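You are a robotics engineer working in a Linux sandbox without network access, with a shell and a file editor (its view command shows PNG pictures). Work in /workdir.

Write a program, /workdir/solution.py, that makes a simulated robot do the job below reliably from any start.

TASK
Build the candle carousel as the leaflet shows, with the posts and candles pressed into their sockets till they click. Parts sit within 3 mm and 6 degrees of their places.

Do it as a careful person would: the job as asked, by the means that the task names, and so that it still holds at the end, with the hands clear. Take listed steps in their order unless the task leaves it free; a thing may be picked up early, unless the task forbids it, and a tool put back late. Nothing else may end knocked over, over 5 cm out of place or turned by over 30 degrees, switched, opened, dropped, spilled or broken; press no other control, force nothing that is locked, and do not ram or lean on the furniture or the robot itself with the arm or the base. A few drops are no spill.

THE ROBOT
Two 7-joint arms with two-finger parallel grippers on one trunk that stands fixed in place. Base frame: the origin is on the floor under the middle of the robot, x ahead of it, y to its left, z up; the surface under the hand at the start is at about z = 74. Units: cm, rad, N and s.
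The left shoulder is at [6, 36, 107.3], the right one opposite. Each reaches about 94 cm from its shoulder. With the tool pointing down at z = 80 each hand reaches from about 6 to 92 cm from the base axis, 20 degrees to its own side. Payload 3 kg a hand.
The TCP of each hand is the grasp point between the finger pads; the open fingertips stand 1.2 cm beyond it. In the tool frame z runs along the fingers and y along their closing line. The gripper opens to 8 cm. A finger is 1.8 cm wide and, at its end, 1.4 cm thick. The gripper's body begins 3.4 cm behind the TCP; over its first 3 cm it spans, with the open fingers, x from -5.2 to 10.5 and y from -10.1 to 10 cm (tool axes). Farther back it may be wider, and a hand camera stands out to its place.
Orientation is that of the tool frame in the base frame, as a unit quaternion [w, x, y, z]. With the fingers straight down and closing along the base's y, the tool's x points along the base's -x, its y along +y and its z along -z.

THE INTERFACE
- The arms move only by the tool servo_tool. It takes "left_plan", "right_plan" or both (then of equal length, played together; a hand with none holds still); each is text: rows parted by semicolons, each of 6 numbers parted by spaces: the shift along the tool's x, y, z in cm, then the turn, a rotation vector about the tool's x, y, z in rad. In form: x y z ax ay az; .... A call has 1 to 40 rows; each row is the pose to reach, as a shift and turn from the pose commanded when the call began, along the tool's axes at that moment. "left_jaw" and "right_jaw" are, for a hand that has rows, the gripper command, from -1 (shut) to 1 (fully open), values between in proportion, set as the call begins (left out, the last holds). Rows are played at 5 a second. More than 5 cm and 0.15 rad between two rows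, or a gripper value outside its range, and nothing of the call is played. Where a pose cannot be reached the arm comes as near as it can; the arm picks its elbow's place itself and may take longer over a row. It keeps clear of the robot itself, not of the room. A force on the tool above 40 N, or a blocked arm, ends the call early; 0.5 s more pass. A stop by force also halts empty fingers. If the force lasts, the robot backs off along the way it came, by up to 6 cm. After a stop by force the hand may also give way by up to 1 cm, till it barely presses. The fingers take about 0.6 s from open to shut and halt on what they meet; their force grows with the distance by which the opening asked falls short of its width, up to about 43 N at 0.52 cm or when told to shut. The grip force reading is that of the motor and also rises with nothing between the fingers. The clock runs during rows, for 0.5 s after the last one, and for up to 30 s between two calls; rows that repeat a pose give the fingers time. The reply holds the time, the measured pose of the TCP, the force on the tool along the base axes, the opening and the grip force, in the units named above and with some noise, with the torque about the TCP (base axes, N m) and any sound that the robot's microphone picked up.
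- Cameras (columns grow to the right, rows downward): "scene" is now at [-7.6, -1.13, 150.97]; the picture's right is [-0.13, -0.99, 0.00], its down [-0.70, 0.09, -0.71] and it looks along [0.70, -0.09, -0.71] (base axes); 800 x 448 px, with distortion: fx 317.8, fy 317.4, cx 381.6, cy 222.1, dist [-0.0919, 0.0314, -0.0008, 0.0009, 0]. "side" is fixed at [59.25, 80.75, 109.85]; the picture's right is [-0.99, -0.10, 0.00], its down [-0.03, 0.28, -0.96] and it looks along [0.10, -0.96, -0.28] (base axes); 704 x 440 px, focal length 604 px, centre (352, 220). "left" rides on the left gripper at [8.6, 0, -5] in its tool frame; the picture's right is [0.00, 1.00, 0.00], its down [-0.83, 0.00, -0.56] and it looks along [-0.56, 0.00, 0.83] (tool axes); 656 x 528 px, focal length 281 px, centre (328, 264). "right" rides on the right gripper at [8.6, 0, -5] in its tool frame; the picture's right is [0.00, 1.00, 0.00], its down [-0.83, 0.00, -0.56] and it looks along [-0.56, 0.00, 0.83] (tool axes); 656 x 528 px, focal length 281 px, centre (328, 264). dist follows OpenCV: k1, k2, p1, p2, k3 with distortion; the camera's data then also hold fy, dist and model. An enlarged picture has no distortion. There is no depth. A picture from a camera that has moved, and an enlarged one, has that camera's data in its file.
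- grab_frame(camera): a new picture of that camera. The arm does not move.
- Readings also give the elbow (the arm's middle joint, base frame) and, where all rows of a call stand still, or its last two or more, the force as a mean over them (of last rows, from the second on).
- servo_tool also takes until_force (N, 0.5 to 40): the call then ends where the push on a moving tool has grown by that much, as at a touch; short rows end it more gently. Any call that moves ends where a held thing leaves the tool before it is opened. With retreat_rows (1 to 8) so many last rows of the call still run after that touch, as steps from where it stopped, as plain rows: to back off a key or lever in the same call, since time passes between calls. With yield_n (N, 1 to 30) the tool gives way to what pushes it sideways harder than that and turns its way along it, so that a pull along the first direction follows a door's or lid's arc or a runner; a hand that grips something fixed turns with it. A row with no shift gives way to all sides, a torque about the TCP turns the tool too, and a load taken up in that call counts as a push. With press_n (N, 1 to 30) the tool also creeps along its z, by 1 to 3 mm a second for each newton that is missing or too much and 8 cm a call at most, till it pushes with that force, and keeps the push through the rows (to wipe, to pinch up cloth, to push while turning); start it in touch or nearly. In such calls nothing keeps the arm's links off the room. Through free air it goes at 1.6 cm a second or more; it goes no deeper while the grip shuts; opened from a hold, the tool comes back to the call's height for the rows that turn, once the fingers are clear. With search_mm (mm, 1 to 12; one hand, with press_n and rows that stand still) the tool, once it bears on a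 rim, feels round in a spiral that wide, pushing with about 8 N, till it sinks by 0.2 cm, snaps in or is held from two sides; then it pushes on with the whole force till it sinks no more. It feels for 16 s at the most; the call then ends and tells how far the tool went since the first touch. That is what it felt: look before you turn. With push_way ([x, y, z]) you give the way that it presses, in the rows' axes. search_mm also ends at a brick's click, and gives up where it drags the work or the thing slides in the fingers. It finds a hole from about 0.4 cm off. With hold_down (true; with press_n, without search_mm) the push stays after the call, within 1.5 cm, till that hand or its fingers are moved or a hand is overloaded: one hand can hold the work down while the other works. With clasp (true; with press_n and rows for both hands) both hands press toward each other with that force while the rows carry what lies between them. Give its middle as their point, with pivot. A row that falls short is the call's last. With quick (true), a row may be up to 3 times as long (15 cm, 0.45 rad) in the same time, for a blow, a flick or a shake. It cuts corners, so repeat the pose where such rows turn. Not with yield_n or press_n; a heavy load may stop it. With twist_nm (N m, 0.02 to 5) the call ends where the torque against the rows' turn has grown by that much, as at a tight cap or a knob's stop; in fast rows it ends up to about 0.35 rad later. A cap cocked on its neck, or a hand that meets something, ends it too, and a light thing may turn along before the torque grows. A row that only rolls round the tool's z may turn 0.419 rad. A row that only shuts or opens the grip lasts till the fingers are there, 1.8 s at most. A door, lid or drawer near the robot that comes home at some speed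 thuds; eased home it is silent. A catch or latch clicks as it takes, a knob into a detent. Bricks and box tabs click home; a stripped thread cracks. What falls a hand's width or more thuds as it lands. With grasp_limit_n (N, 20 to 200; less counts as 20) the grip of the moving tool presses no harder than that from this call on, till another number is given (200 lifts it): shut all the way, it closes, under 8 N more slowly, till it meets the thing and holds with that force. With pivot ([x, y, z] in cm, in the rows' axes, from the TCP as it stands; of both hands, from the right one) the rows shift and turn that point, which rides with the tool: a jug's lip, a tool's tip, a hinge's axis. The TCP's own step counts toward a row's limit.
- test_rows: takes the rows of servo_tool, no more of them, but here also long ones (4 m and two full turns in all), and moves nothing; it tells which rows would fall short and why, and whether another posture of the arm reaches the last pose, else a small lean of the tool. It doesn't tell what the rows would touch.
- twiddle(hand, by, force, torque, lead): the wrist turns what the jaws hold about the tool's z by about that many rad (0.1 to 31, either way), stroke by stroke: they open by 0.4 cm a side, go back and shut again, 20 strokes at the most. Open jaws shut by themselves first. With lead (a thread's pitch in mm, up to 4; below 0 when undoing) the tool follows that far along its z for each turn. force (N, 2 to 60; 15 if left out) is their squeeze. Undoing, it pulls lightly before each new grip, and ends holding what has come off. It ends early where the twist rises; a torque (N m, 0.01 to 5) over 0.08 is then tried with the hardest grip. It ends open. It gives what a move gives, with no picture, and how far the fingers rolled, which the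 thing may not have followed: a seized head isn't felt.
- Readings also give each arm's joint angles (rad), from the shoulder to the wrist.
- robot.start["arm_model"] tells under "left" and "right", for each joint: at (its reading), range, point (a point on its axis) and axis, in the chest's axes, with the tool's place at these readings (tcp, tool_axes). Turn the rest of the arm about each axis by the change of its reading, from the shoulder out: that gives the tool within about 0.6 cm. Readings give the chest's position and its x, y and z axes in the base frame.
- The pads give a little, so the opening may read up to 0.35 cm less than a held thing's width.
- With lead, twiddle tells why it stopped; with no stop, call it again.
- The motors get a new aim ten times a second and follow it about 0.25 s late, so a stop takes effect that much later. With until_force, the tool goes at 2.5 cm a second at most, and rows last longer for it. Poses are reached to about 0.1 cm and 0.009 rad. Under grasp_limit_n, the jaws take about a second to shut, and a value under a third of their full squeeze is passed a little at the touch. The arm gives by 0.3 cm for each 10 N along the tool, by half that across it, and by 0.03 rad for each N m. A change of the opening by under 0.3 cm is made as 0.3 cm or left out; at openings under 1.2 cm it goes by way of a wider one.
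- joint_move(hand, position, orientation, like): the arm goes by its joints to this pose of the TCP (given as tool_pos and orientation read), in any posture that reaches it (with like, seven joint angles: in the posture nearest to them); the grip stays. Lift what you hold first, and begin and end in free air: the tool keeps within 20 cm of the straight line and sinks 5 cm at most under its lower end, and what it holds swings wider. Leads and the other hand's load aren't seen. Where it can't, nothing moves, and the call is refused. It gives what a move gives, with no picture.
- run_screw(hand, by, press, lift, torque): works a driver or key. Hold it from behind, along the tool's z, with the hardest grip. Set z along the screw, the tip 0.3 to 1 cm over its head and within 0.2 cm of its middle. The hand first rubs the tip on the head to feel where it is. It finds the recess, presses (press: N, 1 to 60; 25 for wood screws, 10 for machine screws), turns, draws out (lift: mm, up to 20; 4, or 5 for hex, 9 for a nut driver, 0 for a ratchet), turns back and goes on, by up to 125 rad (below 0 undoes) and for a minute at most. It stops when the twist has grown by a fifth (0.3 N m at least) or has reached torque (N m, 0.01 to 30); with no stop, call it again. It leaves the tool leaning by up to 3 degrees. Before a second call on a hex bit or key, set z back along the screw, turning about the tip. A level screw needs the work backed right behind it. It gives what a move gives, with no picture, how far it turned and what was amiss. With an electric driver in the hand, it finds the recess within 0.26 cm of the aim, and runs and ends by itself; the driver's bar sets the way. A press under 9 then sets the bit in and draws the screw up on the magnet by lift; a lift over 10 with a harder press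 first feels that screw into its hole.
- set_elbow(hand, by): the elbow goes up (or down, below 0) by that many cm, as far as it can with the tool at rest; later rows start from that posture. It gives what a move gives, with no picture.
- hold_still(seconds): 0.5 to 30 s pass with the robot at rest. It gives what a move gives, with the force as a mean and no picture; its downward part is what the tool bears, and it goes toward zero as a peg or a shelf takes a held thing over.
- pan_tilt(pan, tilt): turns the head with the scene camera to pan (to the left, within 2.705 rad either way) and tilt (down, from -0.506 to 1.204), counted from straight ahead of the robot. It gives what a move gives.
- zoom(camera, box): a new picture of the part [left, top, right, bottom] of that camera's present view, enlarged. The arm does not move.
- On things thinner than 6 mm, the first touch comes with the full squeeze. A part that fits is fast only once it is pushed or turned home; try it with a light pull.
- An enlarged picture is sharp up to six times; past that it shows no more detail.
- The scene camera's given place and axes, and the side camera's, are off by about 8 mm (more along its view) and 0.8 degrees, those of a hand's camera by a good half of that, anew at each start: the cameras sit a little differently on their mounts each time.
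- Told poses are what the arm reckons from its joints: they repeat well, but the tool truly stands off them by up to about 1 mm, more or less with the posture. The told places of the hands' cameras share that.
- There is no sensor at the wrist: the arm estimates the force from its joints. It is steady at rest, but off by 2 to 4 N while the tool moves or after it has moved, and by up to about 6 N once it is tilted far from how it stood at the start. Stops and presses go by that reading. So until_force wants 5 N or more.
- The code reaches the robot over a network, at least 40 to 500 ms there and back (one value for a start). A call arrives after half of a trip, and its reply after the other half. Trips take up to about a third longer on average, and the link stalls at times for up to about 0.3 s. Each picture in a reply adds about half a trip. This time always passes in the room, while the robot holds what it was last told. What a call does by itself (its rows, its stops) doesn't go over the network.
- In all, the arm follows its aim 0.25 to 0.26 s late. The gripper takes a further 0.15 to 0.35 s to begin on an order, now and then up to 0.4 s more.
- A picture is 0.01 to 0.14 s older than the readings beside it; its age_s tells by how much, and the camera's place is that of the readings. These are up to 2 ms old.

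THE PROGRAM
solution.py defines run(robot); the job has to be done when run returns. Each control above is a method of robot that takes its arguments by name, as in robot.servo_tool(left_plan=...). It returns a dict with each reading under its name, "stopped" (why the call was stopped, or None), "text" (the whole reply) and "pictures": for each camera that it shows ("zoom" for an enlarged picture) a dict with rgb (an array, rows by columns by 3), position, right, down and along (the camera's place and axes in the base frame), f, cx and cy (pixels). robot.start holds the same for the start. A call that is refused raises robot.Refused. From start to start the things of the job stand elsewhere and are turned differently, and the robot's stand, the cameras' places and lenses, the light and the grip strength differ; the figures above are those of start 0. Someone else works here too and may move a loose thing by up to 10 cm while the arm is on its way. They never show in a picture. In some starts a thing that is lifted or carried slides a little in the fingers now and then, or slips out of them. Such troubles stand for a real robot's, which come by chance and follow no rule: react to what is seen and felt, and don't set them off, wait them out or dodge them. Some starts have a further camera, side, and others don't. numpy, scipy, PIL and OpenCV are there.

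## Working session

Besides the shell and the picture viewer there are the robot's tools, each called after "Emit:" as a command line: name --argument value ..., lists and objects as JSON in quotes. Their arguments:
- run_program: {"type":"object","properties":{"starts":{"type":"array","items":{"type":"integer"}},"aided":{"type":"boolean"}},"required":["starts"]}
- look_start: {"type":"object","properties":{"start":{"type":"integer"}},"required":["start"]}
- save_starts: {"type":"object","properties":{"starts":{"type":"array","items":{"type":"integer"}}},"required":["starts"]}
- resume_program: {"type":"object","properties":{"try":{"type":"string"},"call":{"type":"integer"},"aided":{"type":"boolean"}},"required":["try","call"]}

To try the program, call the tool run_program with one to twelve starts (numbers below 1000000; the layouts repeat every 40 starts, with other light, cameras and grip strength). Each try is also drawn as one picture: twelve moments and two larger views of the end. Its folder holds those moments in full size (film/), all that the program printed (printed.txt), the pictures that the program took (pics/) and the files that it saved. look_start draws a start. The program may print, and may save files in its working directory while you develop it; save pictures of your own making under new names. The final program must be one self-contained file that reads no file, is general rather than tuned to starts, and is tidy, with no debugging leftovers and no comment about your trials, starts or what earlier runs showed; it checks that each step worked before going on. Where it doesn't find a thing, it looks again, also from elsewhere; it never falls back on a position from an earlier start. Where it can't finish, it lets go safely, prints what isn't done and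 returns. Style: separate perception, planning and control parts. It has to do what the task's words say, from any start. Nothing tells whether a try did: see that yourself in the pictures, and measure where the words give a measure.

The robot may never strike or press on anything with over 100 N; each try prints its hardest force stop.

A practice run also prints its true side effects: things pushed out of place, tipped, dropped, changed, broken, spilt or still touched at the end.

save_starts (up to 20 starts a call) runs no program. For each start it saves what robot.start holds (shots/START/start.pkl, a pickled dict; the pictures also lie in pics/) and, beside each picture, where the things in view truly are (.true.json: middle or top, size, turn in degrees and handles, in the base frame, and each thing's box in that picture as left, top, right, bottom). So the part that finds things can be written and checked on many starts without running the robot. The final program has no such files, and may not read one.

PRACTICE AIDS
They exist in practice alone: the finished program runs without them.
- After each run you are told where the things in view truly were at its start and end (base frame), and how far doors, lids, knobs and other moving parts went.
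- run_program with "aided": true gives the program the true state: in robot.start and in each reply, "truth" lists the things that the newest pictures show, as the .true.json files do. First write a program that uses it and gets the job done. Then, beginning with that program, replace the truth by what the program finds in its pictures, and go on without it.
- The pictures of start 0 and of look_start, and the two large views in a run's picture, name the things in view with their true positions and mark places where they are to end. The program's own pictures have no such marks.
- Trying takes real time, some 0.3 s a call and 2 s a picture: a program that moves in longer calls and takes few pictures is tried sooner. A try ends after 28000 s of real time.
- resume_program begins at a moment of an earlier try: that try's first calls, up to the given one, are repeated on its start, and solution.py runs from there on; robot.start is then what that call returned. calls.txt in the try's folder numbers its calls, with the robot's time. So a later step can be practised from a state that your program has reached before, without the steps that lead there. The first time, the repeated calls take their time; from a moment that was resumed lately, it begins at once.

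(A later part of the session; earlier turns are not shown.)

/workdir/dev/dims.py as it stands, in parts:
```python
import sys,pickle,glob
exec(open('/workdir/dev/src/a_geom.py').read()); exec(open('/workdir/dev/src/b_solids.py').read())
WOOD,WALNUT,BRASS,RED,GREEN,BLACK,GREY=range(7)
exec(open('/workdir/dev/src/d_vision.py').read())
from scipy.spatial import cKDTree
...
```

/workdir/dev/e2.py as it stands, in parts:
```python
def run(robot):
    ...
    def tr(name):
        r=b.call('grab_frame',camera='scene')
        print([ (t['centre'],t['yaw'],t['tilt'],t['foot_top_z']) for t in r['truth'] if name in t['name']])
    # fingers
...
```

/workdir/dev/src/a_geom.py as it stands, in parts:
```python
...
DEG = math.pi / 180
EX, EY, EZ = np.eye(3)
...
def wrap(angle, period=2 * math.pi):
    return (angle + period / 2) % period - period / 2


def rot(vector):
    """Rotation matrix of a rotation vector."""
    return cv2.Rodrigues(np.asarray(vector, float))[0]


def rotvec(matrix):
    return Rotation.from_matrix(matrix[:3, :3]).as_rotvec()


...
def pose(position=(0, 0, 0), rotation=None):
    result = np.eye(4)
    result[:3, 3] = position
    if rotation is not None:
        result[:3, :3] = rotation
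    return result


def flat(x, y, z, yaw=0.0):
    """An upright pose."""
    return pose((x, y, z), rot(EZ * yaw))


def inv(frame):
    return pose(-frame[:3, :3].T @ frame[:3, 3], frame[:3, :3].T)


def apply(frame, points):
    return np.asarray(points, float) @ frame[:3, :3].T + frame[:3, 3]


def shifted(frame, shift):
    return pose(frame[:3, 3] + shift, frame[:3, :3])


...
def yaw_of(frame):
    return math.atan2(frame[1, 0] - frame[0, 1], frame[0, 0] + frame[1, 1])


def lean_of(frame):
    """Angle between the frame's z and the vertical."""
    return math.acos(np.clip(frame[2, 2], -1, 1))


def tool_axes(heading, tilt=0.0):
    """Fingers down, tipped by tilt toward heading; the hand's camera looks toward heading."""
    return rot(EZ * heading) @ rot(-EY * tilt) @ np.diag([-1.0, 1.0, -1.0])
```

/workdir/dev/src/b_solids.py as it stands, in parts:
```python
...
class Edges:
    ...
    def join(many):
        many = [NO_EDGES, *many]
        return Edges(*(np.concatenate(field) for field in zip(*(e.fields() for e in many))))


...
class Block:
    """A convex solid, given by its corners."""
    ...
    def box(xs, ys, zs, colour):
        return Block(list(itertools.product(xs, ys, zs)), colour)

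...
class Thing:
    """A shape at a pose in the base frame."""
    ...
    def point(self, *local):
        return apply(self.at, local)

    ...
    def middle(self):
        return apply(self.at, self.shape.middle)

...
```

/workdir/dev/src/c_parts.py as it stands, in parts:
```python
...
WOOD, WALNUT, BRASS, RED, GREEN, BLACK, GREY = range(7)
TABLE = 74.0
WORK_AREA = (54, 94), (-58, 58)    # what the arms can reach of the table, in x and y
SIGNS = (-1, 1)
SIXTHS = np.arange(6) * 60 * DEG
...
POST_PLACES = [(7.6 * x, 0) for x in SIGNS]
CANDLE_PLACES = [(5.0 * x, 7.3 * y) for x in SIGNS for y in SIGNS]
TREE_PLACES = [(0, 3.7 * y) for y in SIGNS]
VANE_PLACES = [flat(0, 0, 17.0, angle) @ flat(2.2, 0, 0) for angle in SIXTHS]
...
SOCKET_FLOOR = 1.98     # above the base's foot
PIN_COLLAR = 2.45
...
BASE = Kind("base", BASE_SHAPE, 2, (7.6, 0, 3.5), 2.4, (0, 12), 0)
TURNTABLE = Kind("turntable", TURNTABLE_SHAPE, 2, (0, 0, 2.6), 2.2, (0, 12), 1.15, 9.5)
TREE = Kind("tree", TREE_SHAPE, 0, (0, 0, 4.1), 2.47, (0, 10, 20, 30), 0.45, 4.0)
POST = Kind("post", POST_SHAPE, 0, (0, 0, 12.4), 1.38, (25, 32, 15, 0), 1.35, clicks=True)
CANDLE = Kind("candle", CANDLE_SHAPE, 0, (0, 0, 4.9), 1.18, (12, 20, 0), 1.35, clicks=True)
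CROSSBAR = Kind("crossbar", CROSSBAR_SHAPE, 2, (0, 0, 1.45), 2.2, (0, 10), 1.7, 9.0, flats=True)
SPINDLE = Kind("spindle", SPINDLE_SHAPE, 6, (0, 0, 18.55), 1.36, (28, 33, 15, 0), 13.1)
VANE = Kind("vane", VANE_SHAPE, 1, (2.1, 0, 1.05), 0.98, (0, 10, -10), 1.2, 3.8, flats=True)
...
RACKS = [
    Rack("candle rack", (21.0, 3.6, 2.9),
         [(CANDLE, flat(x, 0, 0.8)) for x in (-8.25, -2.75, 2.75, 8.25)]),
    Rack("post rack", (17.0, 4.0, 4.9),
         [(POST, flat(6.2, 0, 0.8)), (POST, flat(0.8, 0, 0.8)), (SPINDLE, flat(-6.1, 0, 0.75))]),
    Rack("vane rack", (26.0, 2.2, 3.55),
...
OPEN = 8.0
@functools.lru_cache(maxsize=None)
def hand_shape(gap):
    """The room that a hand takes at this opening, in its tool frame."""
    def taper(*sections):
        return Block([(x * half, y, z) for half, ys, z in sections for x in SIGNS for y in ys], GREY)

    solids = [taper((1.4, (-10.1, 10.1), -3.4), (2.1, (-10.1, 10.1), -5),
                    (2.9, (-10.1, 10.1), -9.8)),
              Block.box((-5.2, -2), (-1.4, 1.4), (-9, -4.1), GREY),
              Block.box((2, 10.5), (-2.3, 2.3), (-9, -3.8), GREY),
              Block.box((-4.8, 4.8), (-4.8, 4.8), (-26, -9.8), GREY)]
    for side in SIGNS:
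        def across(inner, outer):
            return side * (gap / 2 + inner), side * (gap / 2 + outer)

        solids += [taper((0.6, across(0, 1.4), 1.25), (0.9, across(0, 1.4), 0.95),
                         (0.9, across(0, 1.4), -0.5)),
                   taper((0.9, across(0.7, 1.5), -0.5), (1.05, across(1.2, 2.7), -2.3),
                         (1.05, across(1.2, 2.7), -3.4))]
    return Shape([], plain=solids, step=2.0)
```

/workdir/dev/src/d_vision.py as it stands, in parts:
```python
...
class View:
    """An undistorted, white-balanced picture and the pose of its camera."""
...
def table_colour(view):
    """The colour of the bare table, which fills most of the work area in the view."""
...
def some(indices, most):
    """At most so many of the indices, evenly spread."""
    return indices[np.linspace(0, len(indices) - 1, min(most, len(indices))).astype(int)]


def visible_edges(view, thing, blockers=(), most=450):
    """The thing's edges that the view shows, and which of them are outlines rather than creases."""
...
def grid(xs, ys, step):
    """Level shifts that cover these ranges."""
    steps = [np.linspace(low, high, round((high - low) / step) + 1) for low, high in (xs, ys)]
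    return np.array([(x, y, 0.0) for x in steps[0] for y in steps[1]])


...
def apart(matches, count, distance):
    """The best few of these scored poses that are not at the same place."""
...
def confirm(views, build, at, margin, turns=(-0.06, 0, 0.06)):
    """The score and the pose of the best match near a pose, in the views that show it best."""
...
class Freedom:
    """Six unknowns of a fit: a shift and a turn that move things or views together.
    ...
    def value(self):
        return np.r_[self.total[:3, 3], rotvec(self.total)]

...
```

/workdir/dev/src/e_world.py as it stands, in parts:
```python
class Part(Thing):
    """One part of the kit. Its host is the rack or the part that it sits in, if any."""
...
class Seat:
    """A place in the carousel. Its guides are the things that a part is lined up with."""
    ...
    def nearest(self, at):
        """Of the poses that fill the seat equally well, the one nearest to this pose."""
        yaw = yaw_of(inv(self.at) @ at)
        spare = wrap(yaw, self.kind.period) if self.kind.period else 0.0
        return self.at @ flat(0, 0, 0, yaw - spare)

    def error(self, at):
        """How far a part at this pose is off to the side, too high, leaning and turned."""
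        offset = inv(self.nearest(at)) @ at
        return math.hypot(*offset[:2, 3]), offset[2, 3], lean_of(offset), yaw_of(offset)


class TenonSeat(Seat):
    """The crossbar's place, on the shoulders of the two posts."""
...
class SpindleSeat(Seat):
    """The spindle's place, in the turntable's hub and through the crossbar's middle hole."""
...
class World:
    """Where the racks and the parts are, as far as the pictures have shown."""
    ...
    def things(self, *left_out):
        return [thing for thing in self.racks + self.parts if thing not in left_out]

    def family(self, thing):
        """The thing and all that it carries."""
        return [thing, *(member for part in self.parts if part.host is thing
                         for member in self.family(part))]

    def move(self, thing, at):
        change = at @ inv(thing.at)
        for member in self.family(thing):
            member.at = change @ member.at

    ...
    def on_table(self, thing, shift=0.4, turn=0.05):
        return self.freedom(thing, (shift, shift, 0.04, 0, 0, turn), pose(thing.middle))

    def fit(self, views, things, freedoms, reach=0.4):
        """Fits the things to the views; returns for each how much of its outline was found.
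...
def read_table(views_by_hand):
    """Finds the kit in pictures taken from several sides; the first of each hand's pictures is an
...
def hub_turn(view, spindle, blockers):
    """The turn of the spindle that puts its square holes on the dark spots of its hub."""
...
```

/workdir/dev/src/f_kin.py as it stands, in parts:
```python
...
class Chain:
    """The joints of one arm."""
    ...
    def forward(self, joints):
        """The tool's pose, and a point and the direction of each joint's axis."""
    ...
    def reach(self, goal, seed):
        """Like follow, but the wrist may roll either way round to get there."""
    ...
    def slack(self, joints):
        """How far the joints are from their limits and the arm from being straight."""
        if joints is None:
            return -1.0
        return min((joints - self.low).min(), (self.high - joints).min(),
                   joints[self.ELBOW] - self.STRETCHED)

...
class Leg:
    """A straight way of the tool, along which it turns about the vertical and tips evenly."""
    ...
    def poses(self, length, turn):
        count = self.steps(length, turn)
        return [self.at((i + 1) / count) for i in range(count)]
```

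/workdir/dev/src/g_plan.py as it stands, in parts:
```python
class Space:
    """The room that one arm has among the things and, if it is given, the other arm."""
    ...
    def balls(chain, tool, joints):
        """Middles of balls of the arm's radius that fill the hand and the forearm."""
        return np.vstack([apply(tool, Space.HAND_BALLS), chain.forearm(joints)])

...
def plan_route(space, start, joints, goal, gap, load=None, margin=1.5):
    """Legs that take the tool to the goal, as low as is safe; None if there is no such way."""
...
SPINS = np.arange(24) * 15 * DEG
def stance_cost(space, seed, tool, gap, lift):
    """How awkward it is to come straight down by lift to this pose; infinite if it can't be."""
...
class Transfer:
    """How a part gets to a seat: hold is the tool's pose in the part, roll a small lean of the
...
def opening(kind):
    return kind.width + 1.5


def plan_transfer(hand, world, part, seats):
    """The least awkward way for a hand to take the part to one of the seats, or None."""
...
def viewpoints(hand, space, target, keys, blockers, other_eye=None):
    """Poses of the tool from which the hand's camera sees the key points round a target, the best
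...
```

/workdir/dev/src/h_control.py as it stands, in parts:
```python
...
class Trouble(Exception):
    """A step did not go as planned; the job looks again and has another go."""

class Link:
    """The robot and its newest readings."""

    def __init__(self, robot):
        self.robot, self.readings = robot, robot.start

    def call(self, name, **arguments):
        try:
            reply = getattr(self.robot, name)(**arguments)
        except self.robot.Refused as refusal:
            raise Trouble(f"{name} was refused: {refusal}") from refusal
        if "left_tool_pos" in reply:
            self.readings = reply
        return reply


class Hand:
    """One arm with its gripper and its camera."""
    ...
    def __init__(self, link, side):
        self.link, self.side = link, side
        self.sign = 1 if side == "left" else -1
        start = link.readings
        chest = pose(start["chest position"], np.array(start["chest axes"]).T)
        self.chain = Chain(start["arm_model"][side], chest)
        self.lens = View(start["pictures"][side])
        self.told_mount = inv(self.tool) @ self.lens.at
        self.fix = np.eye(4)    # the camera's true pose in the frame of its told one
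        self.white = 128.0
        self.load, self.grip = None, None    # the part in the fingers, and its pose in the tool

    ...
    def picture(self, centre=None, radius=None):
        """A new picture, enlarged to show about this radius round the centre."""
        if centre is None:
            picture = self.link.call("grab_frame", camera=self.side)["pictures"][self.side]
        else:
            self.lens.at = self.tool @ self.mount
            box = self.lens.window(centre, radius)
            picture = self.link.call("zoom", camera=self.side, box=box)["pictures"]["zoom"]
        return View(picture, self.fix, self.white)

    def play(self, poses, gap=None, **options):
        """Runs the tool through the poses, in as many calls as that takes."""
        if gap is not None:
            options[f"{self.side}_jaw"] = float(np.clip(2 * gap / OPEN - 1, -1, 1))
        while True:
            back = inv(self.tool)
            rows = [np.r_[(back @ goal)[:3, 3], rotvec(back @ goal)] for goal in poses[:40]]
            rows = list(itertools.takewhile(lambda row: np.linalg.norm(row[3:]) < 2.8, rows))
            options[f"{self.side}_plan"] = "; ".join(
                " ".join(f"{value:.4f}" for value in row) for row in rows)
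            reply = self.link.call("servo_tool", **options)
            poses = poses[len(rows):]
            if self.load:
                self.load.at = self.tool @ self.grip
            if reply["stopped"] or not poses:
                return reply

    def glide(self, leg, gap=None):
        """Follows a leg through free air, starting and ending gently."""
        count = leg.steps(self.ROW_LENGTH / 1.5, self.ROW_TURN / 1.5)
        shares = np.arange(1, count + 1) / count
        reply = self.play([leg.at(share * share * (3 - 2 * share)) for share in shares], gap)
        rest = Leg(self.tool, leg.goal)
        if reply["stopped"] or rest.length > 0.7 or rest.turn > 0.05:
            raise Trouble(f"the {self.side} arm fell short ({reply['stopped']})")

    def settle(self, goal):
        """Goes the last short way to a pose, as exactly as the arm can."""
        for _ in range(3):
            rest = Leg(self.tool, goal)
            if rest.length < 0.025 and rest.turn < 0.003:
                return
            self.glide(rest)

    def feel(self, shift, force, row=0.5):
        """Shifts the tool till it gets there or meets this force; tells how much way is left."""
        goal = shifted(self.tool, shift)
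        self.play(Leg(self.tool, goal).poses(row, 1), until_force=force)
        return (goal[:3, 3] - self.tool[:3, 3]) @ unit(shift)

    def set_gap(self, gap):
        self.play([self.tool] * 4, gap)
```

```bash
cd /workdir; python3 - <<'E'
p='/workdir/dev/src/c_parts.py'; s=open(p).read()
s=s.replace('''def hand_shape(gap):
    """The room that a hand takes at this opening, in its tool frame."""''','''def hand_shape(gap, camera=True):
    """The room that a hand takes at this opening, in its tool frame."""''')
s=s.replace('''              Block.box((2, 10.5), (-2.3, 2.3), (-9, -3.8), GREY),
''','').replace('''    for side in SIGNS:
        def across''','''    if camera:
        solids.append(Block.box((2, 10.5), (-2.3, 2.3), (-9, -3.8), GREY))
    for side in SIGNS:
        def across''')
open(p,'w').write(s)
p='/workdir/dev/src/h_control.py'; s=open(p).read()
s=s.replace('''        self.load, self.grip = None, None''','''        self.other = None
        self.load, self.grip = None, None''')
s=s.replace('''        return View(picture, self.fix, self.white)
''','''        fingers = Thing(hand_shape(round(self.gap, 1), camera=False), self.tool)
        return View(picture, self.fix, self.white, [fingers, self.other.body])
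''')
s=s.replace('''            if self.load:
                self.load.at = self.tool @ self.grip
''','''            self.mind_load()
''')
s=s.replace('''    def glide(self''','''    def mind_load(self):
        """Carries the part in the fingers along, and notices when it is gone."""
        if not self.load:
            return
        part = self.load
        part.at = self.tool @ self.grip
        if self.gap < part.kind.width - 0.6:
            self.load = None
            raise Lost(part, "slipped out of the fingers")

    def glide(self''')
s=s.replace('''class Link:''','''class Lost(Trouble):
    """A part is not where it was thought to be."""

    def __init__(self, part, how):
        super().__init__(f"the {part.kind.name} {how}")
        self.part = part


class Link:''')
s=s.replace('''        self.play([self.tool] * 4, gap)
''','''        self.play([self.tool] * 4, gap)

    def grasp(self, part, grip):
        """Shuts the fingers on a part that has this pose in the tool frame."""
        self.set_gap(0)
        if abs(self.gap - part.kind.width) > 0.4:
            self.set_gap(opening(part.kind))
            raise Lost(part, "was not between the fingers")
        self.load, self.grip = part, grip

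    def release(self):
        kind, self.load = self.load.kind, None
        self.set_gap(opening(kind))
''')
open(p,'w').write(s)
E
cat > dev/src/j_job.py <<'E'
# ======================================================================================
# The job
# ======================================================================================

# Where the left hand looks from at first: position, heading and tilt. The right hand mirrors it.
SURVEY = [((64, 20, 108), 0, 0), ((67, 4, 100), -10, 22), ((62, 12, 102), -20, -22),
          ((67, 16, 102), 70, 0), ((68, 10, 102), -90, 0), ((59, 8, 102), -160, 0)]
REST = ((55, 42, 106), 0, 0)
SITE_YAW = -35 * DEG    # the line of the posts, along the left arm's reach
HOVER = 0.7             # how far above its entry a part is lined up
SEEN = 0.55             # the share of its outline by which a thing counts as seen


def station(hand, position, heading, tilt):
    x, y, z = position
    return pose((x, hand.sign * y, z), tool_axes(hand.sign * heading * DEG, tilt * DEG))


class Job:
    def __init__(self, robot):
        link = Link(robot)
        self.hands = left, right = Hand(link, "left"), Hand(link, "right")
        left.other, right.other = right, left
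        self.world = World()
        self.overviews = []

    # ---- getting about

    def space(self, hand, *more):
        other = hand.other
        carried = self.world.family(hand.load) if hand.load else []
        return Space(hand.chain, [*self.world.things(*carried), *more],
                     Space.balls(other.chain, other.tool, other.joints))

    def route(self, hand, goal, gap):
        load = apply(hand.grip, hand.load.shape.cloud) if hand.load else None
        return plan_route(self.space(hand), hand.tool, hand.joints, goal, max(gap or 0, hand.gap),
                          load)

    def travel(self, hand, goal, gap=None):
        """Takes the tool to a pose through free air, and sets the fingers on the way."""
        legs = self.route(hand, goal, gap)
        if legs is None and not hand.other.load:
            self.rest(hand.other)
            legs = self.route(hand, goal, gap)
        if legs is None:
            self.rest(hand)
            legs = self.route(hand, goal, gap)
        if legs is None:
            raise Trouble(f"there is no free way for the {hand.side} arm")
        self.follow(hand, legs, gap)

    def follow(self, hand, legs, gap):
        for number, leg in enumerate(legs):
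            hand.glide(leg, gap if number == min(1, len(legs) - 1) else None)
        if gap is not None and abs(hand.gap - gap) > 0.4:
            hand.set_gap(gap)

    def rest(self, hand):
        """Takes a hand aside, where it is in nothing's way."""
        goal = station(hand, *REST)
        if hand.load:
            goal[:3, :3] = rot(-yaw_of(hand.tool @ inv(goal)) * EZ) @ hand.tool[:3, :3]
        if Leg(hand.tool, goal).length > 1:
            self.follow(hand, self.route(hand, goal, None) or [], None)

    def watch(self, hand, target, keys, worker_at=None):
        """Brings a hand's camera to where it sees the key points round a target. The other hand
        may be about to work there, with its tool at worker_at."""
        worker = hand.other
        blockers, space, eye = self.world.things(worker.load), self.space(hand), None
        if worker_at is not None:
            joints = worker.chain.reach(worker_at, worker.joints)
            space.other_arm = np.vstack([space.other_arm,
                                         Space.balls(worker.chain, worker_at, joints)])
            blockers.append(Thing(hand_shape(2.0), worker_at))
            eye = (worker_at @ worker.mount)[:3, 3]
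        for tool in viewpoints(hand, space, target, keys, blockers, eye):
            if math.dist(tool[:3, 3], hand.tool[:3, 3]) < 4 and hand.gap > OPEN - 0.5:
                return
            legs = self.route(hand, tool, OPEN)
            if legs:
                return self.follow(hand, legs, OPEN)
        raise Trouble(f"the {hand.side} hand finds no place to look from")

    # ---- looking

    def survey(self):
        """Finds the kit, and from the same pictures how each camera sits on its hand."""
        def go(hand, goal):
            hand.glide(Leg(hand.tool, goal, abs(hand.chain.reach(goal, hand.joints)[6]
                                                - hand.joints[6]) > math.pi), OPEN)

        for hand in self.hands:
            go(hand, station(hand, *REST))
        views_by_hand = []
        for hand in self.hands:
            views = []
            for place in SURVEY:
                go(hand, station(hand, *place))
                if not views:
                    hand.white = table_colour(hand.picture())
                views.append(hand.picture())
            views_by_hand.append(views)
            go(hand, station(hand, *REST))
        self.world, fixes, missing = read_table(views_by_hand)
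        if missing:
            raise Trouble("not found: " + ", ".join(missing))
        for hand, fix in zip(self.hands, fixes):
            hand.fix = hand.fix @ fix
        self.overviews = [views[0] for views in views_by_hand]

    def refresh(self, hand, part):
        """Measures a part anew with the hand that is about to take it."""
        world, kind = self.world, part.kind
        before = part.hold_point
        whole = part.shape.radius if kind in (BASE, CROSSBAR, TURNTABLE) else 0
        view = hand.picture(part.middle if whole else before, max(0.8 * whole, 4.5))
        if part.host:
            if kind is SPINDLE:
                part.at = part.at @ flat(0, 0, 0, hub_turn(view, part, []))
            freedom = world.freedom(part, (0.2, 0.2, 0.06, 0.02, 0.02, 0.05), pose(before))
        else:
            world.move(part, confirm([view], kind.alone, part.at, 0.35)[1])
            freedom = world.on_table(part)
        if world.fit([view], [part], [freedom])[0] < SEEN:
            raise Lost(part, "is not where it was")
        return math.dist(before, part.hold_point)

    # ---- handling

    def pick(self, transfer):
        """Grasps a part and lifts it clear of where it stood."""
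        hand, part = transfer.hand, transfer.part
        self.take_hold(transfer)
        depth, way = 0, EZ
        if part.host:
            depth = part.host.cloud[:, 2].max() - part.point(0, 0, part.shape.bounds[0, 2])[2]
            way = part.at[:3, 2]
        part.host = part.seat = None
        if hand.feel((depth + 1.3) * way, 15) > 0.5:
            raise Trouble(f"the {part.kind.name} does not come free")

    def take_hold(self, transfer):
        hand, part = transfer.hand, transfer.part
        self.travel(hand, shifted(transfer.pick, 6 * EZ), opening(part.kind))
        if self.refresh(hand, part) > 1.0:
            raise Trouble(f"the {part.kind.name} has moved")
        hand.glide(Leg(hand.tool, shifted(transfer.pick, 5 * EZ)))
        if hand.feel(transfer.pick[:3, 3] - hand.tool[:3, 3], 8) > 0.3:
            hand.feel(5 * EZ, 15)
            raise Lost(part, "could not be reached")
        hand.settle(transfer.pick)
        hand.grasp(part, inv(transfer.hold))

    def withdraw(self, hand):
        hand.release()
        hand.glide(Leg(hand.tool, shifted(hand.tool, 6 * EZ)))

    def choose(self, part, seats):
        plans = [plan_transfer(hand, self.world, part, seats) for hand in self.hands]
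        plans = [plan for plan in plans if plan]
        if not plans:
            raise Trouble(f"neither hand can take the {part.kind.name} to its place")
        return min(plans, key=lambda plan: plan.cost - 0.03 * plan.hand.sign * part.middle[1])

    # ---- making room

    def bring_base(self):
        """Slides the base to where both arms reach all of its sockets."""
        base = self.world.of_kind(BASE)[0]
        site, in_the_way = plan_site(self.world, base)
        for part in in_the_way:
            self.put_aside(part, sweep(base, site))
        transfer = plan_slide(self.hands, self.world, base, site)
        hand = transfer.hand
        self.take_hold(transfer)
        leg = Leg(hand.tool, transfer.goal @ transfer.hold)
        hand.play(leg.poses(0.8, 0.05))
        self.withdraw(hand)
        self.refresh(hand, base)

    def put_aside(self, part, keep_clear):
        spots = free_spots(self.world, part, keep_clear, self.overviews)
        transfer = self.choose(part, spots)
        hand = transfer.hand
        self.pick(transfer)
        self.travel(hand, shifted(transfer.goal @ transfer.hold, 2 * EZ))
        hand.feel(-2.0 * EZ, 7, row=0.25)
        self.withdraw(hand)

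    # ---- building

    def mount(self, seats):
        """Puts one more part of its kind into one of these seats."""
        kind = seats[0].kind
        part = min((p for p in self.world.of_kind(kind) if not p.seat), key=lambda p: p.middle[0])
        transfer = self.choose(part, seats)
        hand, seat = transfer.hand, transfer.seat
        hover = shifted(transfer.goal, (kind.entry + HOVER) * EZ)
        keys = key_points(kind, hover)
        try:
            self.watch(hand.other, keys.mean(0), keys, hover @ transfer.hold)
        except Trouble:
            self.rest(hand)
            self.watch(hand.other, keys.mean(0), keys, hover @ transfer.hold)
        self.check_guides(hand.other, seat)
        self.pick(transfer)
        goal = seat.nearest(transfer.goal)
        self.travel(hand, shifted(goal, (kind.entry + HOVER + 2) * EZ) @ inv(hand.grip))
        hand.feel(-2 * EZ, 8)
        self.line_up(hand, seat)
        self.insert(hand, seat)
        part.host, part.seat = seat.host, seat
        self.withdraw(hand)
        self.check_seated(hand, part)

    def check_guides(self, hand, seat):
        """Measures the carousel as far as it is built."""
        world = self.world
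        base = world.of_kind(BASE)[0]
        view = hand.picture(base.point(0, 0, 1 + 0.5 * (seat.at[2, 3] - TABLE)), 13)
        if world.fit([view], [base], [world.on_table(base)])[0] < SEEN:
            raise Lost(base, "is not where it was")

    def guide_freedoms(self, seat):
        world = self.world
        base = world.of_kind(BASE)[0]
        return [world.on_table(base, 0.15, 0.005)] + [
            world.freedom(guide, (0.05, 0.05, 0.06, 0.008, 0.008, 0.05))
            for guide in seat.guides if guide is not base]

    def line_up(self, hand, seat):
        """Brings the part in the fingers right over its seat, by the pictures of both hands."""
        part, kind = hand.load, hand.load.kind
        for _ in range(4):
            target = key_points(kind, part.at).mean(0)
            views = [eye.picture(target, kind.window) for eye in (hand, hand.other)]
            in_fingers = Freedom((0.3, 0.06, 0.3, 0.012, 0.05, 0.02), (part, hand.tool))
            found = self.world.fit(views, [part, *seat.guides],
                                   [in_fingers, *self.guide_freedoms(seat)])
            if min(found) < SEEN:
                raise Trouble(f"the {kind.name} or its place is not seen")
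            hand.grip = inv(hand.tool) @ part.at
            goal = seat.nearest(part.at) @ flat(0, 0, kind.entry + HOVER)
            change = Leg(part.at, goal)
            hand.settle(goal @ inv(hand.grip))
            if np.hypot(*change.shift[:2]) < 0.15 and change.length < 0.4 and change.turn < 0.03:
                return
        raise Trouble(f"the {kind.name} does not come over its place")

    def insert(self, hand, seat):
        """Lowers the part into its seat and, where it has to click, presses it home."""
        kind, down = hand.load.kind, -seat.at[:3, 2]
        if kind is SPINDLE:
            hand.feel(2 * down, 7, row=0.2)
            hand.feel((kind.entry + HOVER - 5) * down, 8)
        height = seat.error(hand.load.at)[1]
        hand.feel((height + 0.6) * down, 7, row=0.15)
        if kind.clicks:
            hand.feel(1.5 * down, 30, row=0.15)

    def check_seated(self, hand, part):
        seat, kind = part.seat, part.kind
        radius = min(part.shape.radius + 1, 10)
        views = [eye.picture(part.middle, radius) for eye in (hand, hand.other)]
        play = self.world.freedom(part, (0.15, 0.15, 0.3, 0.03, 0.03, 0.08))
        found = self.world.fit(views, [part, *seat.guides], [play, *self.guide_freedoms(seat)])
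        print(kind.name, "seated", np.round(found, 2), np.round(seat.error(part.at), 3))

    def fill(self, seats):
        while True:
            taken = [part.seat for part in self.world.parts]
            free = [seat for seat in seats if seat not in taken]
            if not free:
                return
            self.mount(free)

    def build(self):
        self.survey()
        self.bring_base()
        of_kind = self.world.of_kind
        base, turntable, crossbar, spindle = (of_kind(kind)[0] for kind in
                                              (BASE, TURNTABLE, CROSSBAR, SPINDLE))
        self.fill([Seat(TURNTABLE, base, flat(0, 0, PIN_COLLAR))])
        self.fill([Seat(TREE, turntable, flat(*at, 0.7)) for at in TREE_PLACES])
        self.fill([Seat(POST, base, flat(*at, SOCKET_FLOOR)) for at in POST_PLACES])
        self.fill([Seat(CANDLE, base, flat(*at, SOCKET_FLOOR)) for at in CANDLE_PLACES])
        self.fill([TenonSeat(of_kind(POST))])
        self.fill([SpindleSeat(turntable, crossbar)])
        self.fill([Seat(VANE, spindle, place) for place in VANE_PLACES])
        for hand in self.hands:
            self.rest(hand)


def run(robot):
    Job(robot).build()
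E
cat >> dev/src/g_plan.py <<'E'
def key_points(kind, at):
    """Points on the foot of a part at this pose, and under them where it will enter."""
    cloud = kind.shape.cloud
    foot = cloud[(cloud[:, 2] < kind.shape.bounds[0, 2] + 1.0)
                 & (np.hypot(cloud[:, 0], cloud[:, 1]) < (1 if kind is VANE else 10))]
    if kind is CROSSBAR:
        foot = foot[np.abs(foot[:, 0]) > 6]
    points = apply(at, foot[some(np.arange(len(foot)), 24)])
    return np.vstack([points, points - (HOVER - 0.2) * EZ])


def sweep(base, site):
    """The base at some points of its way to a site."""
    return [Thing(base.shape, at) for at in Leg(base.at, site).poses(3, 9)]


def plan_site(world, base):
    """A pose for the base near the robot's middle, and the loose parts that are in its way."""
    yaw = yaw_of(base.at) + wrap(SITE_YAW - yaw_of(base.at), math.pi)
    others = world.things(*world.family(base))
    options = []
    for x, y, _ in grid((65, 68), (-11, 3), 1.0):
        site = flat(x, y, base.at[2, 3], yaw)
        way = cKDTree(np.linspace(base.at[:2, 3], (x, y), 8))
        hit = [thing for thing in others if way.query(thing.cloud[::5, :2])[0].min() < 13.0]
        if all(isinstance(thing, Part) and not thing.host for thing in hit):
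            options.append((x + abs(y + 2) / 2 + 6 * len(hit), site, hit))
    if not options:
        raise Trouble("there is no room for the base")
    return min(options, key=lambda option: option[0])[1:]


def plan_slide(hands, world, base, site):
    """The least awkward way to slide the base to the site by one of its wooden sockets."""
    plans = []
    for hand in hands:
        space = Space(hand.chain, world.things(base))
        for end, spin in itertools.product((0, math.pi), SPINS[::2]):
            hold = flat(0, 0, 0, end) @ pose(BASE.grip, tool_axes(spin))
            start = hand.chain.reach(base.at @ hold, hand.joints)
            if start is None or hand.chain.slack(hand.chain.follow(site @ hold, start)) < 0.3:
                continue
            cost = sum(stance_cost(space, hand.joints, at @ hold, opening(BASE), 6)
                       for at in (base.at, site))
            plans.append(Transfer(cost + 0.3 * (1 + math.cos(spin)), hand, base, hold, 0, None, site))
    plans = [plan for plan in plans if plan.cost < math.inf]
    if not plans:
        raise Trouble("neither hand reaches the base")
    return min(plans, key=lambda plan: plan.cost)


def free_spots(world, part, keep_clear, views):
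    """Some seats on the bare table, well clear of all things, for a part that is in the way."""
    clouds = [thing.cloud[::4, :2] for thing in (*world.things(part), *keep_clear)]
    tree = cKDTree(np.concatenate(clouds))
    table = Thing(None, flat(0, 0, TABLE))
    ring = 3.5 * np.c_[np.cos(SIXTHS), np.sin(SIXTHS), 0 * SIXTHS]
    spots = []
    for (x, y, _), yaw in itertools.product(grid((58, 76), WORK_AREA[1], 2.0), (0, math.pi / 2)):
        outline = apply(flat(x, y, TABLE, yaw), part.shape.cloud[::15] * (1, 1, 0))
        if tree.query(outline[:, :2])[0].min() < 4:
            continue
        around = (outline[:, None] + ring).reshape(-1, 3)
        bare = np.max([view.like(view.project(around)[0], GREY, 2) for view in views], axis=0)
        if bare.min() > 0.5:
            spots.append((-math.dist((x, y), part.middle[:2]), flat(x, y, 0, yaw)))
    return [Seat(part.kind, table, at) for _, at in apart(spots, 6, 4)]


E
cat > dev/src/z_debug.py <<'E'


# ---- development hooks
import pickle as _pk, time as _tm, traceback as _tb
np.set_printoptions(suppress=True, precision=2, linewidth=200)
_LOG = open('log.txt', 'w'); _N = [0]; _T0 = _tm.time()
def _log(*a):
    print(*a, file=_LOG, flush=True)
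_print = print
def print(*a, **k):
    _print(*a, **k)
    if 'file' not in k: _print('##', *a, file=_LOG, flush=True)
_vi = View.__init__
def _vinit(s, picture, *a, **k):
    _vi(s, picture, *a, **k); s.picture = picture
View.__init__ = _vinit
_call = Link.call
_TRUTH = {}
def _lcall(s, name, **a):
    import sys
    r = _call(s, name, **a); _N[0] += 1
    f = sys._getframe(1); st = []
    while f is not None and len(st) < 9:
        if f.f_code.co_name not in ('play', '_lcall', 'run', 'build', 'fill', '<listcomp>', '<module>') and f.f_globals is globals(): st.append(f.f_code.co_name)
        f = f.f_back
    side = 'left' if 'left_plan' in a else 'right' if 'right_plan' in a else a.get('camera', a.get('hand'))
    line = f"{_N[0]} t={r.get('t')} {name[:5]} {side} {'<'.join(st[:4])}"
    if name not in ('zoom', 'grab_frame') and side in ('left', 'right'):
        line += f" n={a.get(side + '_plan', '').count(';') + 1} {({k: v for k, v in a.items() if 'plan' not in k}) or ''} p={r[side + '_tool_pos']} F={r[side + '_ft_force']} gap={r[side + '_finger_gap']} q={np.round(r[side + '_joint angles'], 2)}"
    ex = [l for l in r['text'].split('\n') if l.strip() and not l.startswith(('t:', 'left_', 'right_', 'chest', 'head', 'truth'))]
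    if name not in ('zoom', 'grab_frame') and (ex or r['stopped']): line += f"\n      TEXT {ex} STOP {r['stopped']}"
    if r.get('truth'): _TRUTH['t'] = r['truth']
    _log(line)
    return r
Link.call = _lcall
def _name(t):
    return t.kind.name if hasattr(t, 'kind') else 'rack'
def _draw(v, things, blockers, label):
    im = np.clip(v.rgb, 0, 255).astype(np.uint8)[..., ::-1].copy()
    for t in things:
        e, o = visible_edges(v, t, [*things, *blockers], most=700)
        for (x, y), k in zip(v.project(e.point)[0], o): cv2.circle(im, (int(x * 16), int(y * 16)), 12, (255, 255, 0) if k else (255, 0, 0), -1, cv2.LINE_AA, 4)
    cv2.putText(im, label, (4, 14), 0, .5, (0, 255, 255), 1)
    return im
_fit = World.fit
def _wfit(s, views, things, freedoms, *a, **k):
    import sys
    who = sys._getframe(1).f_code.co_name; al = s.things()
    _pk.dump(dict(who=who, views=[dict(picture=v.picture, at=v.at, white=np.median((v.picture['rgb'][::9, ::9] + 1e-6) / (v.rgb[::9, ::9] + 1e-6) * 128, axis=(0, 1)), hands=[b.at for b in v.blockers], gaps=[float(b.shape.solids[-2].bounds[0, 1] * 2) for b in v.blockers]) for v in views],
                  world=[(_name(t), t.at, al.index(t.host) if getattr(t, 'host', None) in al else None) for t in al], things=[al.index(t) for t in things if t in al], truth=_TRUTH.get('t')), open(f'fit_{_N[0]:03d}.pkl', 'wb'))
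    r = _fit(s, views, things, freedoms, *a, **k)
    _log('   FIT', who, [(_name(t), round(x, 2), np.round(t.middle, 2).tolist(), round(yaw_of(t.at) / DEG, 1), round(lean_of(t.at) / DEG, 1)) for t, x in zip(things, r)], 'moves', [np.r_[f.value[:3], f.value[3:] / DEG] for f in freedoms])
    for t in things:
        c = [x for x in _TRUTH.get('t', []) if _name(t) in x['name'] and 'centre' in x]
        if c:
            x = min(c, key=lambda x: math.dist(x['centre'], t.middle)); _log('      TRUE', _name(t), x['centre'], x['yaw'], x['tilt'], x['foot_top_z'])
    cv2.imwrite(f'fit_{_N[0]:03d}.jpg', np.hstack([_draw(v, things, al, f'{_N[0]} {who} {np.round(r, 2)}') for v in views]), [1, 88])
    return r
World.fit = _wfit
_run = run
def run(robot):
    try:
        _run(robot)
    except Exception:
        print(_tb.format_exc()[-900:])
    print('calls', _N[0], 'real', round(_tm.time() - _T0), 'cpu', round(_tm.process_time()))
E
cat > dev/mk.sh <<'E'
#!/bin/bash
cd /workdir/dev/src
cat a_geom.py b_solids.py c_parts.py d_vision.py e_world.py f_kin.py g_plan.py h_control.py j_job.py > /workdir/solution.py
[ "$1" = final ] || cat z_debug.py >> /workdir/solution.py
python3 -m py_compile /workdir/solution.py && wc -l /workdir/solution.py
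E
chmod +x dev/mk.sh; dev/mk.sh
cat > dev/off.py <<'E'
import sys,pickle,glob,time,json
for _f in ('a_geom','b_solids','c_parts','d_vision','e_world','f_kin','g_plan','h_control','j_job'): exec(compile(open(f'/workdir/dev/src/{_f}.py').read(),_f+'.py','exec'))
np.set_printoptions(suppress=True,precision=2,linewidth=200)
KINDS={k.name:k for k in(BASE,TURNTABLE,TREE,POST,CANDLE,CROSSBAR,SPINDLE,VANE)}
def draw(v,things,blockers=(),sc=1,label=''):
    im=cv2.resize(np.clip(v.rgb,0,255).astype(np.uint8)[...,::-1].copy(),None,fx=sc,fy=sc,interpolation=cv2.INTER_CUBIC if sc>=1 else cv2.INTER_AREA)
    for t in things:
        e,o=visible_edges(v,t,[*things,*blockers],most=3000)
        for (x,y),k in zip(v.project(e.point)[0],o): cv2.circle(im,(int(((x+.5)*sc-.5)*16),int(((y+.5)*sc-.5)*16)),12,(255,255,0) if k else (255,0,0),-1,cv2.LINE_AA,4)
    cv2.putText(im,label,(4,14),0,.5,(0,255,255),1)
    return im
def sheet(ims,out='/workdir/view/a.png',nc=3):
    h=max(i.shape[0] for i in ims); w=max(i.shape[1] for i in ims); nc=min(nc,len(ims))
    M=np.zeros((h*((len(ims)+nc-1)//nc),w*nc,3),np.uint8)
    for k,i in enumerate(ims): M[k//nc*h:k//nc*h+i.shape[0],k%nc*w:k%nc*w+i.shape[1]]=i
    cv2.imwrite(out,M)
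def loadfit(run,n):
    d=pickle.load(open(f'/workdir/runs/{run}/fit_{n:03d}.pkl','rb')); w=World(); al=[]
    for i,(name,at,host) in enumerate(d['world']):
        t=Thing(RACKS[i].shape,at) if name=='rack' else Part(KINDS[name],at); al.append(t); (w.racks if name=='rack' else w.parts).append(t)
    for t,(name,at,host) in zip(al,d['world']):
        if host is not None: t.host=al[host]
    V=[]
    for x in d['views']:
        v=View(x['picture'],white=x['white'],blockers=[Thing(hand_shape(round(g,1),camera=bool(i)),at) for i,(at,g) in enumerate(zip(x['hands'],x['gaps']))]); v.at=x['at']; V.append(v)
    return w,V,[al[i] for i in d['things']],d
E
cat > dev/fake.py <<'E'
"""Dry run of the planning with a kinematic stand-in for the robot; perception is skipped."""
exec(open('/workdir/dev/off.py').read())
class Fake:
    class Refused(Exception): pass
    def __init__(s,n):
        s.start=pickle.load(open(f'/workdir/shots/{n}/start.pkl','rb')); s.r=dict(s.start); s.n=0; s.rows=0
        chest=pose(s.start["chest position"],np.array(s.start["chest axes"]).T)
        s.ch={h:Chain(s.start['arm_model'][h],chest) for h in('left','right')}; s.q={h:np.array(s.start[h+'_joint angles']) for h in s.ch}
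        s.T={h:s.ch[h].forward(s.q[h])[0] for h in s.ch}; s.upd(); s.start=dict(s.r); s.minslack=9; s.maxsw=0
    def upd(s):
        for h in s.ch:
            x,y,z,w=Rotation.from_matrix(s.T[h][:3,:3]).as_quat(); s.r[h+'_tool_pos']=s.T[h][:3,3].copy(); s.r[h+'_orientation']=[w,x,y,z]; s.r[h+'_joint angles']=s.q[h].copy()
    def servo_tool(s,**a):
        s.n+=1
        for h in s.ch:
            if h+'_plan' in a:
                T0=s.T[h]; prev=T0
                for row in a[h+'_plan'].split(';'):
                    v=np.array(row.split(),float); T=T0@pose(v[:3],rot(v[3:])); s.rows+=1
                    assert math.dist(T[:3,3],prev[:3,3])<5 and np.linalg.norm(rotvec(T@inv(prev)))<.15; prev=T
                    q=s.ch[h].follow(T,s.q[h]); sl=s.ch[h].slack(q); s.minslack=min(s.minslack,sl)
                    if sl<0: print('   !! limit',h,T[:3,3],q); break
                    s.q[h]=q; s.T[h]=T; s.maxsw=max(s.maxsw,abs(q[2]))
                if h+'_jaw' in a: s.r[h+'_finger_gap']=max((a[h+'_jaw']+1)*4,s.width)
        s.upd(); return dict(s.r,stopped=None,text='click')
    def set_elbow(s,hand,by):
        q=s.q[hand].copy()
        for i in range(30):
            q[2]*=.85; q=s.ch[hand].follow(s.T[hand],q)
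        s.q[hand]=q; s.upd(); return dict(s.r,stopped=None,text='')
    width=0
def truthworld(n):
    T=[]
    for f in glob.glob(f'/workdir/shots/{n}/pics/*.true.json'):
        for t in json.load(open(f))['things']:
            if not any(x['name']==t['name'] and x['centre']==t['centre'] for x in T): T.append(t)
    w=World()
    for k in(BASE,TURNTABLE,CROSSBAR,TREE):
        w.parts+=[Part(k,flat(*t['centre'][:2],TABLE,t['yaw']*DEG)) for t in T if k.name in t['name']]
    for r,at in zip(RACKS,(flat(78.5,32,74),flat(89,18.5,74,math.pi/2),flat(75,-33.5,74))):
        b=Thing(r.shape,at); w.racks.append(b); w.parts+=[Part(k,at@s,b) for k,s in r.slots]
    return w
class Bare:
    def project(s,p): return p,None
    def like(s,p,c,b): return (p[:,0]>53.8)*1.
class Dry(Job):
    def survey(s):
        s.world=truthworld(s.n); s.overviews=[Bare()]
        for h in s.hands: h.glide(Leg(h.tool,station(h,*REST)),OPEN)
    def refresh(s,hand,part): s.hands[0].link.robot.width=part.kind.width; return 0
    def check_guides(s,*a): pass
    def line_up(s,*a): pass
    def insert(s,hand,seat): hand.feel(-seat.error(hand.load.at)[1]*EZ,7)
    def check_seated(s,*a): pass
    def choose(s,part,seats):
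        t0=time.time(); t=Job.choose(s,part,seats); hd=lambda T:round(yaw_of(T@inv(pose(rotation=tool_axes(0))))/DEG)
        if VERB: print(' ',part.kind.name,t.hand.side,'cost %.2f'%t.cost,'pick',t.pick[:3,3],hd(t.pick),'tilt',round(180-lean_of(t.pick)/DEG),'roll',round(t.roll/DEG),'place',(t.goal@t.hold)[:3,3],hd(t.goal@t.hold),'%.1fs'%(time.time()-t0))
        s.worst=max(s.worst,(t.cost,part.kind.name)); return t
    def watch(s,hand,*a):
        t0=time.time(); Job.watch(s,hand,*a)
        if VERB: print('      watch',hand.tool[:3,3],round(yaw_of(hand.tool@inv(pose(rotation=tool_axes(0))))/DEG),round(180-lean_of(hand.tool)/DEG),[h.joints[2].round(1) for h in s.hands],'%.1fs'%(time.time()-t0))
if __name__=='__main__':
    import traceback
    VERB=len(sys.argv)==2
    for n in map(int,sys.argv[1:]):
        r=Fake(n); j=Dry(r); j.n=n; j.worst=(0,''); t0=time.time()
        try: j.build()
        except Trouble: print(traceback.format_exc()[-700:])
        print(n,'calls',r.n,'rows',r.rows,'minslack %.2f'%r.minslack,'swivel %.2f'%r.maxsw,'worst',j.worst,'site',j.world.parts[0].at[:2,3],'%.0fs'%(time.time()-t0))
E
python3 dev/fake.py 0
```

```text
1810 /workdir/solution.py
  crossbar left cost 0.34 pick [58.4  -1.9  75.45] -90 tilt 0 roll 0 place [60.   40.   75.45] -90 0.2s
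  turntable left cost 0.48 pick [64.8 21.4 76.6] -92 tilt 0 roll 0 place [65.   -2.   79.05] -50 0.6s
      watch [ 69.78 -20.23  88.77] 105 23 [np.float64(0.2), np.float64(0.6)] 0.2s
  tree left cost 0.97 pick [76.9 24.6 78.1] 58 tilt 10 roll 0 place [62.88 -5.03 81.25] -110 0.9s
      watch [ 73.28 -23.08  96.19] 120 10 [np.float64(0.2), np.float64(0.6)] 0.1s
  tree left cost 0.12 pick [78.5 19.4 78.1] -25 tilt 0 roll 0 place [67.12  1.03 81.25] -110 0.5s
      watch [ 60.77 -22.41  91.04] 75 23 [np.float64(0.5), np.float64(0.7)] 0.2s
  post left cost 0.04 pick [89.  24.7 87.2] -45 tilt 25 roll 0 place [58.77  2.36 88.38] -50 0.5s
      watch [ 58.78 -16.38  88.59] 90 23 [np.float64(0.4), np.float64(0.7)] 0.1s
  post left cost 0.61 pick [89.  19.3 87.2] -60 tilt 32 roll 0 place [71.23 -6.36 88.38] -65 0.6s
      watch [ 66.38 -24.45  88.59] 75 23 [np.float64(0.4), np.float64(0.6)] 0.1s
  candle left cost 0.41 pick [70.25 32.   79.7 ] -30 tilt 12 roll 0 place [65.09  6.85 80.88] -80 0.8s
      watch [44.01 -5.27 90.84] 30 23 [np.float64(0.5), np.float64(2.0)] 0.9s
  candle left cost 0.43 pick [75.75 32.   79.7 ] 0 tilt 12 roll 0 place [56.72 -5.11 80.88] 10 0.7s
      watch [ 71.42 -19.89  95.98] 135 10 [np.float64(0.4), np.float64(0.8)] 0.4s
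  candle left cost 0.51 pick [81.25 32.   79.7 ] 0 tilt 12 roll 0 place [73.28  1.11 80.88] -140 0.6s
      watch [ 79.53 -22.37  90.84] 105 23 [np.float64(0.0), np.float64(0.7)] 0.2s
  candle left cost 1.00 pick [86.75 32.   79.7 ] -30 tilt 12 roll 0 place [ 64.91 -10.85  80.88] 25 0.6s
      watch [ 77.03 -31.93  90.84] 120 23 [np.float64(0.6), np.float64(0.7)] 0.1s
  crossbar left cost 0.16 pick [60.   40.   75.45] -90 tilt 0 roll 0 place [65.   -2.   90.93] -35 0.0s
      watch [ 52.23 -22.77 104.6 ] 60 23 [np.float64(-0.3), np.float64(1.0)] 0.1s
  spindle left cost 0.03 pick [89.  12.4 93.3] -30 tilt 28 roll 0 place [65.  -2.  96.3] -35 0.5s
      watch [ 58.67 -25.47 104.37] 75 23 [np.float64(-0.1), np.float64(1.1)] 0.1s
  vane right cost 3.83 pick [ 64.   -35.66  78.5 ] 90 tilt 4 roll 0 place [61.1  -3.82 95.8 ] 25 0.2s
      watch [ 56.69  20.66 108.32] -75 23 [np.float64(-0.1), np.float64(1.1)] 0.1s
Traceback (most recent call last):
  File "/workdir/dev/fake.py", line 67, in <module>
    try: j.build()
         ~~~~~~~^^
  File "j_job.py", line 291, in build
  File "j_job.py", line 277, in fill
  File "j_job.py", line 198, in mount
  File "/workdir/dev/fake.py", line 56, in choose
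    t0=time.time(); t=Job.choose(s,part,seats); hd=lambda T:round(yaw_of(T@inv(pose(rotation=tool_axes(0))))/DEG)
                      ~~~~~~~~~~^^^^^^^^^^^^^^
  File "j_job.py", line 164, in choose
Trouble: neither hand can take the vane to its place

0 calls 189 rows 1180 minslack 0.17 swivel 2.01 worst (np.float64(3.8338913555197114), 'vane') site [65. -2.] 12s
```

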